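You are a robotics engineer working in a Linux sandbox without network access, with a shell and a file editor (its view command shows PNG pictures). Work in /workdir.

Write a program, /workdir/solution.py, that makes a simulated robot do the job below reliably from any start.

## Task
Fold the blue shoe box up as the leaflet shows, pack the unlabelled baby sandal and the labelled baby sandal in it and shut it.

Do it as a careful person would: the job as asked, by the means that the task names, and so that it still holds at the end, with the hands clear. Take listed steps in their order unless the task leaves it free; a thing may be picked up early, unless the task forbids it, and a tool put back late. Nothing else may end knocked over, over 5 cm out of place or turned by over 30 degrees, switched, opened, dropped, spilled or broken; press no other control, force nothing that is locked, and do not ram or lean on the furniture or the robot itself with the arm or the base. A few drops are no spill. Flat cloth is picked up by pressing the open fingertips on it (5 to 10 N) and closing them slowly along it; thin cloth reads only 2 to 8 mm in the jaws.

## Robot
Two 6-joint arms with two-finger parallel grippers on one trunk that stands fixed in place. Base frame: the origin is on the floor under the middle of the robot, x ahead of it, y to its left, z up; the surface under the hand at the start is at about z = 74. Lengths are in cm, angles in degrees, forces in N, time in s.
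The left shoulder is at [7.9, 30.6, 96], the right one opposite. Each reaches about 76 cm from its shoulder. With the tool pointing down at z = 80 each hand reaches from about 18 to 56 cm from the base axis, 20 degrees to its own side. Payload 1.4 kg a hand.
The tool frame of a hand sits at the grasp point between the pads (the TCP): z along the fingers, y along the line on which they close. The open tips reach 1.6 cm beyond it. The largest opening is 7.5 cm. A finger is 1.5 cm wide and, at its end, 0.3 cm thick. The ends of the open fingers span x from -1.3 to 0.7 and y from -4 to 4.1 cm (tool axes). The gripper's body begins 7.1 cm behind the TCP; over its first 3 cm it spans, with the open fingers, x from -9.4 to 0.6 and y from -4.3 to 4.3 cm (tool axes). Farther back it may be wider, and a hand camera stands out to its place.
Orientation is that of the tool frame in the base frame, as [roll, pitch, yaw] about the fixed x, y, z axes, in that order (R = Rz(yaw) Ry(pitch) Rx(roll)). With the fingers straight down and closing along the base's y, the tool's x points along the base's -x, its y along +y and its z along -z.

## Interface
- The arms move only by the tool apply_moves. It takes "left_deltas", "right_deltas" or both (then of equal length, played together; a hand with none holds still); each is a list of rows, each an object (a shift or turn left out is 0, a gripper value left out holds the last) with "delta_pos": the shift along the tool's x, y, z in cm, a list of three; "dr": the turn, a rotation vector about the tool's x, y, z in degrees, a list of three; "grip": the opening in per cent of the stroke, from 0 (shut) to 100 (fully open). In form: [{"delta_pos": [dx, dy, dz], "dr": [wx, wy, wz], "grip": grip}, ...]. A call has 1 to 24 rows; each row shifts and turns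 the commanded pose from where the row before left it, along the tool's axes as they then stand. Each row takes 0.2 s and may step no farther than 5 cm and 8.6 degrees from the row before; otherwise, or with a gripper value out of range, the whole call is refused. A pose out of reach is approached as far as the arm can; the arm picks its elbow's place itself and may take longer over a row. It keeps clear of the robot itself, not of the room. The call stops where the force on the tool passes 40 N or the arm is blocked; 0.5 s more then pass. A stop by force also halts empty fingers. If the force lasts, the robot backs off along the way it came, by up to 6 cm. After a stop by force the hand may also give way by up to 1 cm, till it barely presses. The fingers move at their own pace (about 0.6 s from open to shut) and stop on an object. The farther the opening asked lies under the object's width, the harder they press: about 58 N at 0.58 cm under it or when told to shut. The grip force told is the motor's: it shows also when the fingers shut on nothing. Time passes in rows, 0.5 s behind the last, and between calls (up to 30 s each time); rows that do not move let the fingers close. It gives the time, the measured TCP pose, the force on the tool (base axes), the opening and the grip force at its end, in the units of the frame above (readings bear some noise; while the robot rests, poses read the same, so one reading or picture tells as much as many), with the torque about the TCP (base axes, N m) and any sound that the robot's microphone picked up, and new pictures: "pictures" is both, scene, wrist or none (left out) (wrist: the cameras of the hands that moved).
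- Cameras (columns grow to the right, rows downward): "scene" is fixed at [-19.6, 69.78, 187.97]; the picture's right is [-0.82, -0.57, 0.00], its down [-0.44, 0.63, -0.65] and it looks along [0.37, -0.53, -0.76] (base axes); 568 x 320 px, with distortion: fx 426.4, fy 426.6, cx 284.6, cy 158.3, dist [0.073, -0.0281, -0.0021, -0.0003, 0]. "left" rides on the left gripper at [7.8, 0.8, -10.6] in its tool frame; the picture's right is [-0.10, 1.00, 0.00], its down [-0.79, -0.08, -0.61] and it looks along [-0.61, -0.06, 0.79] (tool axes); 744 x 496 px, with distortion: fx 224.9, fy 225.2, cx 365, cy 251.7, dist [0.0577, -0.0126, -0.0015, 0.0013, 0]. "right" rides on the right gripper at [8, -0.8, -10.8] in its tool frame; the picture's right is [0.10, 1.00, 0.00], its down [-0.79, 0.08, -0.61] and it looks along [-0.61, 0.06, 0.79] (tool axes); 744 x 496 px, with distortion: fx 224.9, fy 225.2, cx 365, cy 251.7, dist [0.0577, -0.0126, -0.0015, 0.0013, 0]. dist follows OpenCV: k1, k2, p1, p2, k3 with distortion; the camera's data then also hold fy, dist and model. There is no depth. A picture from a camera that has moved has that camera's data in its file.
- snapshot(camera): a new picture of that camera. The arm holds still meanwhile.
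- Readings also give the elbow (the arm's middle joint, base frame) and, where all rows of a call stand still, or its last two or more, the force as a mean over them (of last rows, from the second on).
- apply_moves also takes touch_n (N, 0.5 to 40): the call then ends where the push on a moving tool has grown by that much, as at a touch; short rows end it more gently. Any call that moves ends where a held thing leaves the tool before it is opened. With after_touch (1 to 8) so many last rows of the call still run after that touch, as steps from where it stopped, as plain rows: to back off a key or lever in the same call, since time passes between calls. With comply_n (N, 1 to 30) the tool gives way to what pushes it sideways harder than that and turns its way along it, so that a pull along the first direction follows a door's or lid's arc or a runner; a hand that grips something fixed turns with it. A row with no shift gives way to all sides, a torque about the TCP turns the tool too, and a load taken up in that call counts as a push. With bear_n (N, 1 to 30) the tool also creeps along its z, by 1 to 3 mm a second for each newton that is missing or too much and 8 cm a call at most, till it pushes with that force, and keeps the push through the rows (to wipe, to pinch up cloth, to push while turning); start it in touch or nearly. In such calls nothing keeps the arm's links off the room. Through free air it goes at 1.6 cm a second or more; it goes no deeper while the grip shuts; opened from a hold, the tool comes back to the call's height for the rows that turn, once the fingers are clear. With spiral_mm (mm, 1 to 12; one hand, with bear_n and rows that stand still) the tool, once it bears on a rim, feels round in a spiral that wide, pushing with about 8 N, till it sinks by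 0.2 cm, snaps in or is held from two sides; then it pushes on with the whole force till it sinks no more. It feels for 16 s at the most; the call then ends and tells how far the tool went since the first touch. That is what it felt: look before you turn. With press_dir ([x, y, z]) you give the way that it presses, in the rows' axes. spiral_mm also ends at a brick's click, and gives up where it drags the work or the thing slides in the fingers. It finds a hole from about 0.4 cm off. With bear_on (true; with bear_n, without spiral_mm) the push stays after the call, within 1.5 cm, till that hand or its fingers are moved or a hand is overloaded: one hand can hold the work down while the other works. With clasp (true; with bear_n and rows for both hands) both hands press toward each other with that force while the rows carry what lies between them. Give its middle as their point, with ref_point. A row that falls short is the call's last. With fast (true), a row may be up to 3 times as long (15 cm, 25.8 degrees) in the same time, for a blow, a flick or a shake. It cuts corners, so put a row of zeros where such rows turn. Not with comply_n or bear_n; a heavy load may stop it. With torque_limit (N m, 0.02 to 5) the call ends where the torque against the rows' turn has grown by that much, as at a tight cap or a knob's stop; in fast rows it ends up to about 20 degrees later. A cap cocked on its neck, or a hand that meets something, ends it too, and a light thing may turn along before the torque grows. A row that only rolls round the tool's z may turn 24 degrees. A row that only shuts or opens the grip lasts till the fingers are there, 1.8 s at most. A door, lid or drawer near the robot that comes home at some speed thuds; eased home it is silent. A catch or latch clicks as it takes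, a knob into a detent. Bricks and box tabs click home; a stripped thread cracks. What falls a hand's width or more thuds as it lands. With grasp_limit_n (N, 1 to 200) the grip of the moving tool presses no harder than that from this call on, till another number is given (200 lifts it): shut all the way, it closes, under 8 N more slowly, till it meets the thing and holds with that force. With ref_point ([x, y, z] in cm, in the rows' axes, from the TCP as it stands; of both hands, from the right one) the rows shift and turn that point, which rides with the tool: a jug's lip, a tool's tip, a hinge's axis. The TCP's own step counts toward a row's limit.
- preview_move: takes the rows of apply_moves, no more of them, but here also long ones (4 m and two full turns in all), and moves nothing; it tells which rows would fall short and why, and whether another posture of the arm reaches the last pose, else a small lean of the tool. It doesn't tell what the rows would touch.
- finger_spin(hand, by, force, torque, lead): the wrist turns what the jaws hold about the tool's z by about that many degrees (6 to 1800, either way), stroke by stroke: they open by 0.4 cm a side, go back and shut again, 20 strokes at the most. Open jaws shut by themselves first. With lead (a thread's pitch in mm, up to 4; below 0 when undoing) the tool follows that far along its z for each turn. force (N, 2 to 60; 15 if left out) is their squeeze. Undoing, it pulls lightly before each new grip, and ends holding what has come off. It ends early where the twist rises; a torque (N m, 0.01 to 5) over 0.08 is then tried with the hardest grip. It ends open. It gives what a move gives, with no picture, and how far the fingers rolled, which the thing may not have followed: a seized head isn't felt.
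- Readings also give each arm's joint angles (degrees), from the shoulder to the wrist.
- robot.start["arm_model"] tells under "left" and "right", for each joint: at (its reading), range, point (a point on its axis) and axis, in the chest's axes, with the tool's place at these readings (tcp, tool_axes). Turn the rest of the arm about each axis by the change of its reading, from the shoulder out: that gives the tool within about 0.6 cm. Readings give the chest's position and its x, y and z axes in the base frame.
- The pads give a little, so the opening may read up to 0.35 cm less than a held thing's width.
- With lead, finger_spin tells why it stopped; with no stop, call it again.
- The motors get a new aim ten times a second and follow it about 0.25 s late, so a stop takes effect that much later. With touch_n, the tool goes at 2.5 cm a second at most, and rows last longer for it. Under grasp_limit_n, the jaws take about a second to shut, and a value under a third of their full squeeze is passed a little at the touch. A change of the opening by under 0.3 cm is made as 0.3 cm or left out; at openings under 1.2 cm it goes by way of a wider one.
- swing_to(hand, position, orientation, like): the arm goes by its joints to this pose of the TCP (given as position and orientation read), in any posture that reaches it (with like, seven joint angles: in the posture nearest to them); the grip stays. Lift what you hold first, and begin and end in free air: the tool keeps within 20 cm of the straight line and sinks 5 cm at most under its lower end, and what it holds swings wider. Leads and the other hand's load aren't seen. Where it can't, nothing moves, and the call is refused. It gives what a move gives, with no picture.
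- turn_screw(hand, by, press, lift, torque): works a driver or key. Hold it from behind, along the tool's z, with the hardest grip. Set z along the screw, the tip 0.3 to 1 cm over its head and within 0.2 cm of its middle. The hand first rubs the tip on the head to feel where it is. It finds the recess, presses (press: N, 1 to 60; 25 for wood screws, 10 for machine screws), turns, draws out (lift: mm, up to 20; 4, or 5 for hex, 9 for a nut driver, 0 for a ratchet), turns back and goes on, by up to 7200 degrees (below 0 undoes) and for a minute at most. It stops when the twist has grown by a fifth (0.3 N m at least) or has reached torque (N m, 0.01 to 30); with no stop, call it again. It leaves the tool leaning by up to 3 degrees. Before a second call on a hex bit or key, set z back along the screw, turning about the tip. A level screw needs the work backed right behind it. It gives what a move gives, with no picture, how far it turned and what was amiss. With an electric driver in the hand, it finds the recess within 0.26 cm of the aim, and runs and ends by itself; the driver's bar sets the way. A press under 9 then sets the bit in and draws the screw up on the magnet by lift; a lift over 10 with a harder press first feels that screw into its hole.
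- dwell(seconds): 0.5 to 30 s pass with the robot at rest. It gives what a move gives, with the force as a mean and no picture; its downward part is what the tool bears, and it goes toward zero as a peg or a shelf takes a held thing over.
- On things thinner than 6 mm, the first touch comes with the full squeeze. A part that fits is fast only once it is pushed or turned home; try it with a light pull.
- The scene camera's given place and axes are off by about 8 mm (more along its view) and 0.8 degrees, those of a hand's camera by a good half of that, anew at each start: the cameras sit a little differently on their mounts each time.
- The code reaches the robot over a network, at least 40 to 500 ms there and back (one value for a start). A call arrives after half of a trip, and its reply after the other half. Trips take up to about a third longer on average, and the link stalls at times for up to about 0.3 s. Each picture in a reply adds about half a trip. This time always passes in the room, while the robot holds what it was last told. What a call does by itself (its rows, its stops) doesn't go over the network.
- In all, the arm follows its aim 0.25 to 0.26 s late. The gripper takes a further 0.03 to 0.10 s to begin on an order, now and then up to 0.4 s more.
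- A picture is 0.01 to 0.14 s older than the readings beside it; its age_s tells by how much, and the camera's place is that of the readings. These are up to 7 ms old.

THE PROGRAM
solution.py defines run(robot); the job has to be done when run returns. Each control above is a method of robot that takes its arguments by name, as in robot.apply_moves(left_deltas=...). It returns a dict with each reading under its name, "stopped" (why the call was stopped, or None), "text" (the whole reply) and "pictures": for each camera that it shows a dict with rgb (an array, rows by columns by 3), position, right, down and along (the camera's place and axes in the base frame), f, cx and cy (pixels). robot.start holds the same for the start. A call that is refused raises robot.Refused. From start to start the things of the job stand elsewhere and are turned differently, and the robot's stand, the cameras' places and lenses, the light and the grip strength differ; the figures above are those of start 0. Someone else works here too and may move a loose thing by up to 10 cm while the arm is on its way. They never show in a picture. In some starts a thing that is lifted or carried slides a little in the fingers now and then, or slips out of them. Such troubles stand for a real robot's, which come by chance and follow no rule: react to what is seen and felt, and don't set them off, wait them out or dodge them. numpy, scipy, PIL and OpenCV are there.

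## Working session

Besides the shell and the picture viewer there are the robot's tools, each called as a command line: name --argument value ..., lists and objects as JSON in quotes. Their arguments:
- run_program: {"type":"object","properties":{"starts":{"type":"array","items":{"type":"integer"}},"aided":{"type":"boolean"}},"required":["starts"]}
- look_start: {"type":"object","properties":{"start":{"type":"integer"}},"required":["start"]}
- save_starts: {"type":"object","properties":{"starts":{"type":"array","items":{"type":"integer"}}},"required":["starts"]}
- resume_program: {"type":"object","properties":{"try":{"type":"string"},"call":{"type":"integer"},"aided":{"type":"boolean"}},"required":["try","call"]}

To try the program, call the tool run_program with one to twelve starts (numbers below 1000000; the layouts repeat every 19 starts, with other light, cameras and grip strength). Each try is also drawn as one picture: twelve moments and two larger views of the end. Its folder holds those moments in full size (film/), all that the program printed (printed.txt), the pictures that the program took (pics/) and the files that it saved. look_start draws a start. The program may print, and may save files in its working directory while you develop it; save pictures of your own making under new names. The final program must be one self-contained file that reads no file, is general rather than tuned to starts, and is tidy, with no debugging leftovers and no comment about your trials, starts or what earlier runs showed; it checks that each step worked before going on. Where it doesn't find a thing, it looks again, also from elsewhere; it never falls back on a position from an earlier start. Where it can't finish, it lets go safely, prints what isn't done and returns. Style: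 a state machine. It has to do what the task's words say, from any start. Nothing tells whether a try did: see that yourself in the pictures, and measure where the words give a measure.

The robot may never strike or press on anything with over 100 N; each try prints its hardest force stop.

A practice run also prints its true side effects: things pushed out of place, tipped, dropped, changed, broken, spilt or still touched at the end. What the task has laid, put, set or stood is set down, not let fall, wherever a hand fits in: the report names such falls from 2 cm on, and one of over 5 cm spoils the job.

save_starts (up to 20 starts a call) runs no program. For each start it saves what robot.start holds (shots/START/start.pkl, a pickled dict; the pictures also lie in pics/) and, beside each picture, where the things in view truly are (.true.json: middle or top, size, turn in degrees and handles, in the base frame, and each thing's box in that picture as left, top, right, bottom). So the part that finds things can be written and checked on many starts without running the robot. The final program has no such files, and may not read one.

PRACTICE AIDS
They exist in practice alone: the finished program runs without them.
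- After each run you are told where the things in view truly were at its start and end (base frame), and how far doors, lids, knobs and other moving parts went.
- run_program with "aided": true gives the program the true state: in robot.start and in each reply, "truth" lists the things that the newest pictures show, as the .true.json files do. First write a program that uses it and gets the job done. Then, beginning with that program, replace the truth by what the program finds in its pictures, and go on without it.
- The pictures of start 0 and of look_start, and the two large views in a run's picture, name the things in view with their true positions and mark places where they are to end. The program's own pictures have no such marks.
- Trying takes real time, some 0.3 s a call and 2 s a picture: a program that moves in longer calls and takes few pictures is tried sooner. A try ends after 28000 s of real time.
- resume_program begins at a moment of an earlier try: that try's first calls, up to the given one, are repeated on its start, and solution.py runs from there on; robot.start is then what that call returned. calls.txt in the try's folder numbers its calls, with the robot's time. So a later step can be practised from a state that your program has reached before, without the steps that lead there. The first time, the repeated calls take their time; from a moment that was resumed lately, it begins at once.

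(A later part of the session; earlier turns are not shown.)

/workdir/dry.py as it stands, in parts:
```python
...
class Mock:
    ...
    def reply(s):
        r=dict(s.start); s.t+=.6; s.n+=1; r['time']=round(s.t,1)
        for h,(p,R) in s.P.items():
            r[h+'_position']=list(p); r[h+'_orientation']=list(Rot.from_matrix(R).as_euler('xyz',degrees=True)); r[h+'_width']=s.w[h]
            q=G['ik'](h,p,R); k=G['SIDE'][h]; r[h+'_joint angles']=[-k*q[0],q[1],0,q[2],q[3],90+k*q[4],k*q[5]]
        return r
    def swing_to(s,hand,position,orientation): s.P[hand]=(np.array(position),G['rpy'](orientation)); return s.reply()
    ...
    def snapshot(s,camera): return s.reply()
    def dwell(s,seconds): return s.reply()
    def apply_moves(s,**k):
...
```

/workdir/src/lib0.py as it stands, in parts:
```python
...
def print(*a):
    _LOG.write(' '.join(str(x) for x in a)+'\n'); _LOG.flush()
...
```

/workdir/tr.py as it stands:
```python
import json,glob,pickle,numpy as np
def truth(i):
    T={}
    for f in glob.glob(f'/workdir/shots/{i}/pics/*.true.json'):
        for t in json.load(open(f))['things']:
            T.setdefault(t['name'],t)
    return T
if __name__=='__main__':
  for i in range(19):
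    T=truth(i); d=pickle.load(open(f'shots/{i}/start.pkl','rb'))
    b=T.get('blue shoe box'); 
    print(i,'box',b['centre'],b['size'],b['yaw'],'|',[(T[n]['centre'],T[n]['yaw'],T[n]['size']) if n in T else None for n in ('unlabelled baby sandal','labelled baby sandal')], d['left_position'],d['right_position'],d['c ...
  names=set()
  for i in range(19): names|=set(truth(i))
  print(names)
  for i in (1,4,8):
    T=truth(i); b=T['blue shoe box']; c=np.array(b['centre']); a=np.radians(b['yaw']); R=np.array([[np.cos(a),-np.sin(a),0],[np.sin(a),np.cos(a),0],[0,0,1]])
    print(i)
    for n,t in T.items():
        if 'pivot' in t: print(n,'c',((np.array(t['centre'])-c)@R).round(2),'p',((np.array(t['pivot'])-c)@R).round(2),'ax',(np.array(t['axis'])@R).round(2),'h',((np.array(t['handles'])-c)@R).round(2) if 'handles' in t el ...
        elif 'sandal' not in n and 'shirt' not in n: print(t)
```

View /workdir/runs/021_start15/film.png

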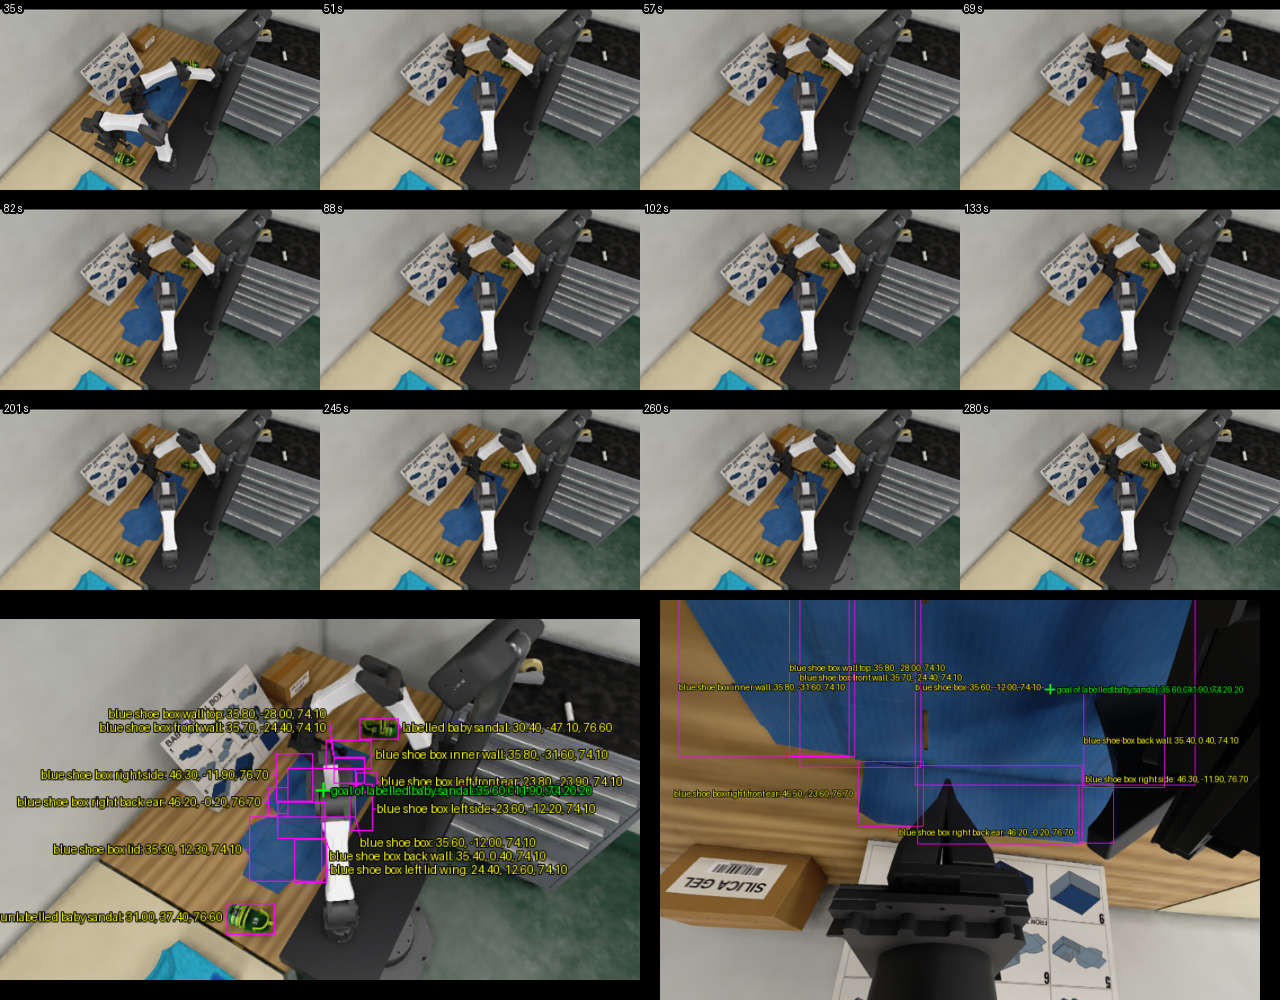

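```bash
mkdir -p /workdir/s && cd /workdir/s && cat > a_math.py <<'E'
"""Folds the blue shoe box up, packs the two baby sandals in it and shuts it.

Lengths are in cm, angles in degrees, forces in N. The box frame lies in the middle of
the base, with y toward the lid and x toward the side that is farther from the robot.
"""
import cv2
import numpy as np
from scipy.optimize import least_squares
from scipy.spatial.transform import Rotation


class Trouble(Exception):
    """A step did not work."""


# ---------------------------------------------------------------- vectors and turns

def vec(*parts):
    return np.array(parts, float)


def unit(v):
    return np.asarray(v, float) / np.linalg.norm(v)


def cos_sin(angle):
    return np.cos(np.radians(angle)), np.sin(np.radians(angle))


def rot_x(angle):
    c, s = cos_sin(angle)
    return np.array([[1, 0, 0], [0, c, -s], [0, s, c]])


def rot_y(angle):
    c, s = cos_sin(angle)
    return np.array([[c, 0, s], [0, 1, 0], [-s, 0, c]])


def rot_z(angle):
    c, s = cos_sin(angle)
    return np.array([[c, -s, 0], [s, c, 0], [0, 0, 1]])


def from_rotvec(turn):
    return cv2.Rodrigues(np.radians(turn))[0]


def to_rotvec(R):
    return np.degrees(Rotation.from_matrix(R).as_rotvec())


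def bearing(v):
    return np.degrees(np.arctan2(v[1], v[0]))


def wrap(angle, period=360):
    return (angle + period / 2) % period - period / 2


def sweep(first, last, step):
    """Evenly spaced values from first to last, at most one step apart."""
    return np.linspace(first, last, int(abs(last - first) / step) + 2)


UP = vec(0, 0, 1)
DOWN = np.diag([-1.0, 1.0, -1.0])


def facing(heading, tilt=0, lean=0):
    """Tool pointing down with its body toward the heading and its camera opposite.

    A tilt takes the fingertips toward the heading, a lean to the left of it.
    """
    return rot_z(heading) @ rot_y(-tilt) @ rot_x(lean) @ DOWN


# ---------------------------------------------------------------- arm kinematics

SIDE = {'left': 1, 'right': -1}
OTHER = {'left': 'right', 'right': 'left'}
UPPER_ARM, FOREARM, WRIST_LINK = 26.4, vec(24.5, 0, 6), 7.4
FOREARM_RISE = np.degrees(np.arctan2(FOREARM[2], FOREARM[0]))
WRIST_TO_TCP = vec(4.4, 0, 16.63)
JOINT_MIN = vec(-148, -88, FOREARM_RISE + 12, -88, -88, -118)
JOINT_MAX = vec(148, 118, 175, 88, 88, 118)
JOINT_STIFFNESS = vec(80, 80, 80, 10, 10, 10)  # N m per radian
TIP = vec(0, 0, 1.6)


def shoulder(hand):
    return vec(6, 30 * SIDE[hand], 96)


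def forward(hand, q):
    """TCP position and tool axes at the joint angles q."""
    R = rot_z(q[0])
    p = shoulder(hand) + 2 * R[:, 0]
    R = R @ rot_y(q[1])
    p = p + UPPER_ARM * R[:, 2]
    R = R @ rot_y(q[2] - 90)
    p = p + R @ FOREARM
    R = R @ rot_y(q[3] - 90)
    p = p - WRIST_LINK * R[:, 2]
    R = R @ rot_x(q[4]) @ rot_z(q[5]) @ DOWN
    return p + R @ WRIST_TO_TCP, R


def inverse(hand, p, R):
    """Joint angles for a TCP pose; a pose out of reach gives a straight elbow."""
    wrist = p - R @ WRIST_TO_TCP - shoulder(hand)
    swing = bearing(wrist)
    M = rot_z(-swing) @ R @ DOWN
    pitch = bearing((M[2, 2], M[0, 2]))
    c, s = cos_sin(pitch)
    out, up = np.hypot(*wrist[:2]) - 2 + WRIST_LINK * s, wrist[2] + WRIST_LINK * c
    fore = np.linalg.norm(FOREARM)
    cosine = (out ** 2 + up ** 2 - UPPER_ARM ** 2 - fore ** 2) / (2 * UPPER_ARM * fore)
    bend = np.degrees(np.arccos(np.clip(cosine, -1, 1)))
    c, s = cos_sin(bend)
    lift = bearing((up, out)) - bearing((UPPER_ARM + fore * c, fore * s))
    elbow = bend + FOREARM_RISE
    return vec(swing, lift, elbow, pitch + 180 - lift - elbow,
               np.degrees(np.arcsin(np.clip(-M[1, 2], -1, 1))), bearing((M[1, 1], M[1, 0])))


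def joint_margin(q):
    return min((q - JOINT_MIN).min(), (JOINT_MAX - q).min())


def joint_give(hand, q, point, force):
    """How far the soft joints yield when this tool point exerts the force."""
    def place(angles):
        p, R = forward(hand, angles)
        return (p + R @ point) / 100
    jacobian = np.array([place(q + 1e-3 * e) - place(q) for e in np.eye(6)]) / np.radians(1e-3)
    return np.degrees(jacobian @ force / JOINT_STIFFNESS)


def within_reach(hand, p, R, point=TIP, margin=8):
    """The tool axes, tilted away from the shoulder as far as the arm needs to get there."""
    axis = unit(np.cross(p - shoulder(hand), UP))
    for tilt in range(0, 50, 2):
        tilted = from_rotvec(axis * tilt) @ R
        if inverse(hand, p - tilted @ point, tilted)[2] > JOINT_MIN[2] + margin:
            break
    return tilted


def outward(hand, p):
    """The heading that needs no roll of the wrist at p."""
    return bearing(p - shoulder(hand))

E
cat > b_arms.py <<'E'

# ---------------------------------------------------------------- moving the arms

FLIP = np.diag([1.0, -1.0, 1.0])


def read_pose(reply, hand):
    turn = Rotation.from_euler('xyz', reply[hand + '_orientation'], degrees=True)
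    return vec(*reply[hand + '_position']), turn.as_matrix()


def euler(R):
    return Rotation.from_matrix(R).as_euler('xyz', degrees=True).tolist()


def blend(a, b, part):
    """The pose that lies this part of the way from a to b."""
    return a[0] + (b[0] - a[0]) * part, a[1] @ from_rotvec(to_rotvec(a[1].T @ b[1]) * part)


def rows_between(a, b, step=4.8, turn=8.4):
    return int(max(np.linalg.norm(b[0] - a[0]) / step,
                   np.linalg.norm(to_rotvec(a[1].T @ b[1])) / turn)) + 1


class Arms:
    """Moves the hands in true poses, which differ from the readings by joint offsets.

    With `mirrored` set, left and right change places in all that goes in or out.
    """

    def __init__(self, robot):
        self.robot, self.mirrored = robot, False
        self.offset = {hand: np.zeros(6) for hand in SIDE}
        self.shift = {hand: np.zeros(3) for hand in SIDE}
        self.take(robot.start)
        self.sent = dict(self.read)

    def real(self, hand):
        return OTHER[hand] if self.mirrored else hand

    def reflect(self, pose):
        return (FLIP @ pose[0], FLIP @ pose[1] @ FLIP) if self.mirrored else pose

    def take(self, reply):
        self.reply = reply
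        self.read = {h: self.reflect(read_pose(reply, self.real(h))) for h in SIDE}
        self.width = {h: reply[self.real(h) + '_width'] for h in SIDE}

    def joints(self, hand):
        return inverse(hand, *self.read[hand])

    def true_pose(self, hand, pose):
        p, R = forward(hand, inverse(hand, *pose) + self.offset[hand])
        return p + self.shift[hand], R

    def at(self, hand, point=TIP):
        p, R = self.true_pose(hand, self.read[hand])
        return p + R @ point

    def axes(self, hand):
        return self.true_pose(hand, self.read[hand])[1]

    def order(self, hand, point, p, R, force=None):
        """The pose to ask for so that the tool point rests at p and exerts the force."""
        q = inverse(hand, p - R @ point - self.shift[hand], R)
        if force is not None:
            q = q + joint_give(hand, q, point, force)
        q = q - self.offset[hand]
        if joint_margin(q) < 0:
            raise Trouble('the %s hand cannot reach %s' % (self.real(hand), p.round()))
        return forward(hand, q)

    def swing(self, hand, p, R):
        pose = self.order(hand, TIP, p, R)
        p, R = self.reflect(pose)
        self.take(self.robot.swing_to(hand=self.real(hand), position=p.tolist(),
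                                      orientation=euler(R)))
        self.sent[hand] = pose

    def play(self, paths, grip=None, rest=0, **options):
        """Sends the hands through equally long lists of poses; grip is an opening in cm."""
        poses = {hand: [self.sent[hand]] for hand in paths}
        for goals in zip(*paths.values()):
            legs = {hand: (poses[hand][-1], goal) for hand, goal in zip(paths, goals)}
            count = max(rows_between(*leg) for leg in legs.values())
            for hand, leg in legs.items():
                poses[hand] += [blend(*leg, (i + 1) / count) for i in range(count)]
        rows = {}
        for hand, chain in poses.items():
            chain = [self.reflect(pose) for pose in chain + chain[-1:] * rest]
            steps = [{'delta_pos': (a[1].T @ (b[0] - a[0])).tolist(),
                      'dr': to_rotvec(a[1].T @ b[1]).tolist()} for a, b in zip(chain, chain[1:])]
            if grip is not None:
                steps[0]['grip'] = min(grip / 7.5, 1) * 100
            rows[self.real(hand) + '_deltas'] = steps
        for i in range(0, len(steps), 24):
            self.take(self.robot.apply_moves(**{k: v[i:i + 24] for k, v in rows.items()},
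                                             **options))
            if self.reply['stopped'] or any('reach' in key for key in self.reply):
                self.sent.update({hand: self.read[hand] for hand in paths})
                return False
        self.sent.update({hand: chain[-1] for hand, chain in poses.items()})
        return True

    def follow(self, hand, stops, point=TIP, **options):
        """Takes a tool point through stops of (place, axes) or (place, axes, force)."""
        return self.play({hand: [self.order(hand, point, *stop) for stop in stops]}, **options)

    def line(self, hand, p, R, point=TIP, force=None, step=3.0, **options):
        start, goal = self.sent[hand], self.order(hand, point, p, R, force)
        count = rows_between(start, goal, step, 7)
        return self.play({hand: [blend(start, goal, (i + 1) / count) for i in range(count)]},
                         **options)

    def travel(self, hand, p, R, point=TIP, height=0, **options):
        """Goes to p by the joints, with the fingertips at least this high on the way."""
        start, goal = self.sent[hand], self.order(hand, point, p, R)
        marks = [inverse(hand, *start)]
        for pose in (start, goal):
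            tip = pose[0] + pose[1] @ TIP
            if tip[2] < height:
                tip[2] = height
                lifted = within_reach(hand, tip, pose[1], margin=2)
                marks.append(inverse(hand, tip - lifted @ TIP, lifted))
        marks.append(inverse(hand, *goal))
        path = []
        for a, b in zip(marks, marks[1:]):
            count = max(rows_between(forward(hand, a), forward(hand, b), 4.3, 7.5),
                        int(abs(b - a).max() / 8) + 1)
            path += [forward(hand, a + (b - a) * (i + 1) / count) for i in range(count)]
        return self.play({hand: path}, **options)

    def jaws(self, hand, opening, **options):
        return self.play({hand: [self.sent[hand]]}, grip=opening, rest=2, **options)

    def wait(self, seconds):
        self.take(self.robot.dwell(seconds=seconds))

    def picture(self, name):
        """A new picture of a hand's camera or of the scene, with its camera."""
        real = self.real(name) if name in SIDE else name
        shot = self.robot.snapshot(camera=real)['pictures'][real]
        return self.seen(shot)

    def seen(self, shot):
        camera = Camera.of(shot)
        if self.mirrored:
            return np.ascontiguousarray(shot['rgb'][:, ::-1]), camera.mirrored()
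        return shot['rgb'], camera

E
python3 - <<'E'
import pickle
d=pickle.load(open('/workdir/shots/15/start.pkl','rb'))
print({k:(v if k!='rgb' else v.shape) for k,v in d['pictures']['left'].items()})
import sys; sys.path.insert(0,'/workdir')
from tr import truth
T=truth(15); print(T['blue shoe box lid']); print(T['labelled baby sandal']); print(T['blue shoe box'])
E
grep -n "snap\|reach" /workdir/runs/00[4-9]*/calls.txt | head -5; cat /workdir/runs/021_start15/calls.txt | head -20 | cut -c1-150
```

```text
{'position': array([ 21.74,  41.38, 105.75]), 'right': array([0.0943, 0.9955, 0.0101]), 'down': array([ 0.7963, -0.0815,  0.5994]), 'along': array([ 0.5975, -0.0485, -0.8004]), 'f': 224.9, 'cx': 365.0, 'cy': 251.7, 'fy': 225.2, 'dist': array([ 0.0577, -0.0126, -0.0015,  0.0013,  0.    ]), 'model': 'radial', 'age_s': 0.032, 'rgb': (496, 744, 3)}
{'name': 'blue shoe box lid', 'centre': [35.0, 12.5, 74.1], 'moves': 'turns', 'axis': [1.0, 0.04, 0.0], 'pivot': [35.4, 3.8, 74.1], 'now': -0.0, 'shut_open': [90.0, 0.0], 'box': [235, 176, 285, 213]}
{'name': 'labelled baby sandal', 'centre': [30.4, -47.1, 76.6], 'size': [6.6, 14.5, 5.2], 'yaw': 114.0, 'tilt': 0, 'foot_top_z': [74.0, 79.2], 'box': [319, 88, 353, 106]}
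{'name': 'blue shoe box', 'centre': [36.0, -11.9, 74.1], 'size': [17.2, 18.1, 0.2], 'yaw': 2.0, 'tilt': 0, 'foot_top_z': [74.0, 74.2], 'box': [254, 129, 314, 179]}
/workdir/runs/004_start4/calls.txt:40:40 70.2 s snapshot
/workdir/runs/005_start15/calls.txt:6:6 12.7 s snapshot
/workdir/runs/005_start15/calls.txt:8:8 15.9 s snapshot
/workdir/runs/005_start15/calls.txt:10:10 20.6 s snapshot
/workdir/runs/008_start15/calls.txt:29:29 66.0 s snapshot
1 0.9 s swing_to
2 2.2 s swing_to
3 5.8 s apply_moves
4 8.8 s apply_moves
5 13.3 s apply_moves
6 16.8 s apply_moves
7 20.2 s apply_moves
8 23.5 s apply_moves
9 26.5 s apply_moves
10 31.2 s apply_moves
11 35.0 s apply_moves
12 38.5 s apply_moves
13 43.7 s apply_moves
14 45.1 s apply_moves
15 47.1 s apply_moves
16 50.7 s apply_moves
17 52.4 s apply_moves
18 54.9 s apply_moves
19 56.5 s apply_moves
20 58.3 s apply_moves
```

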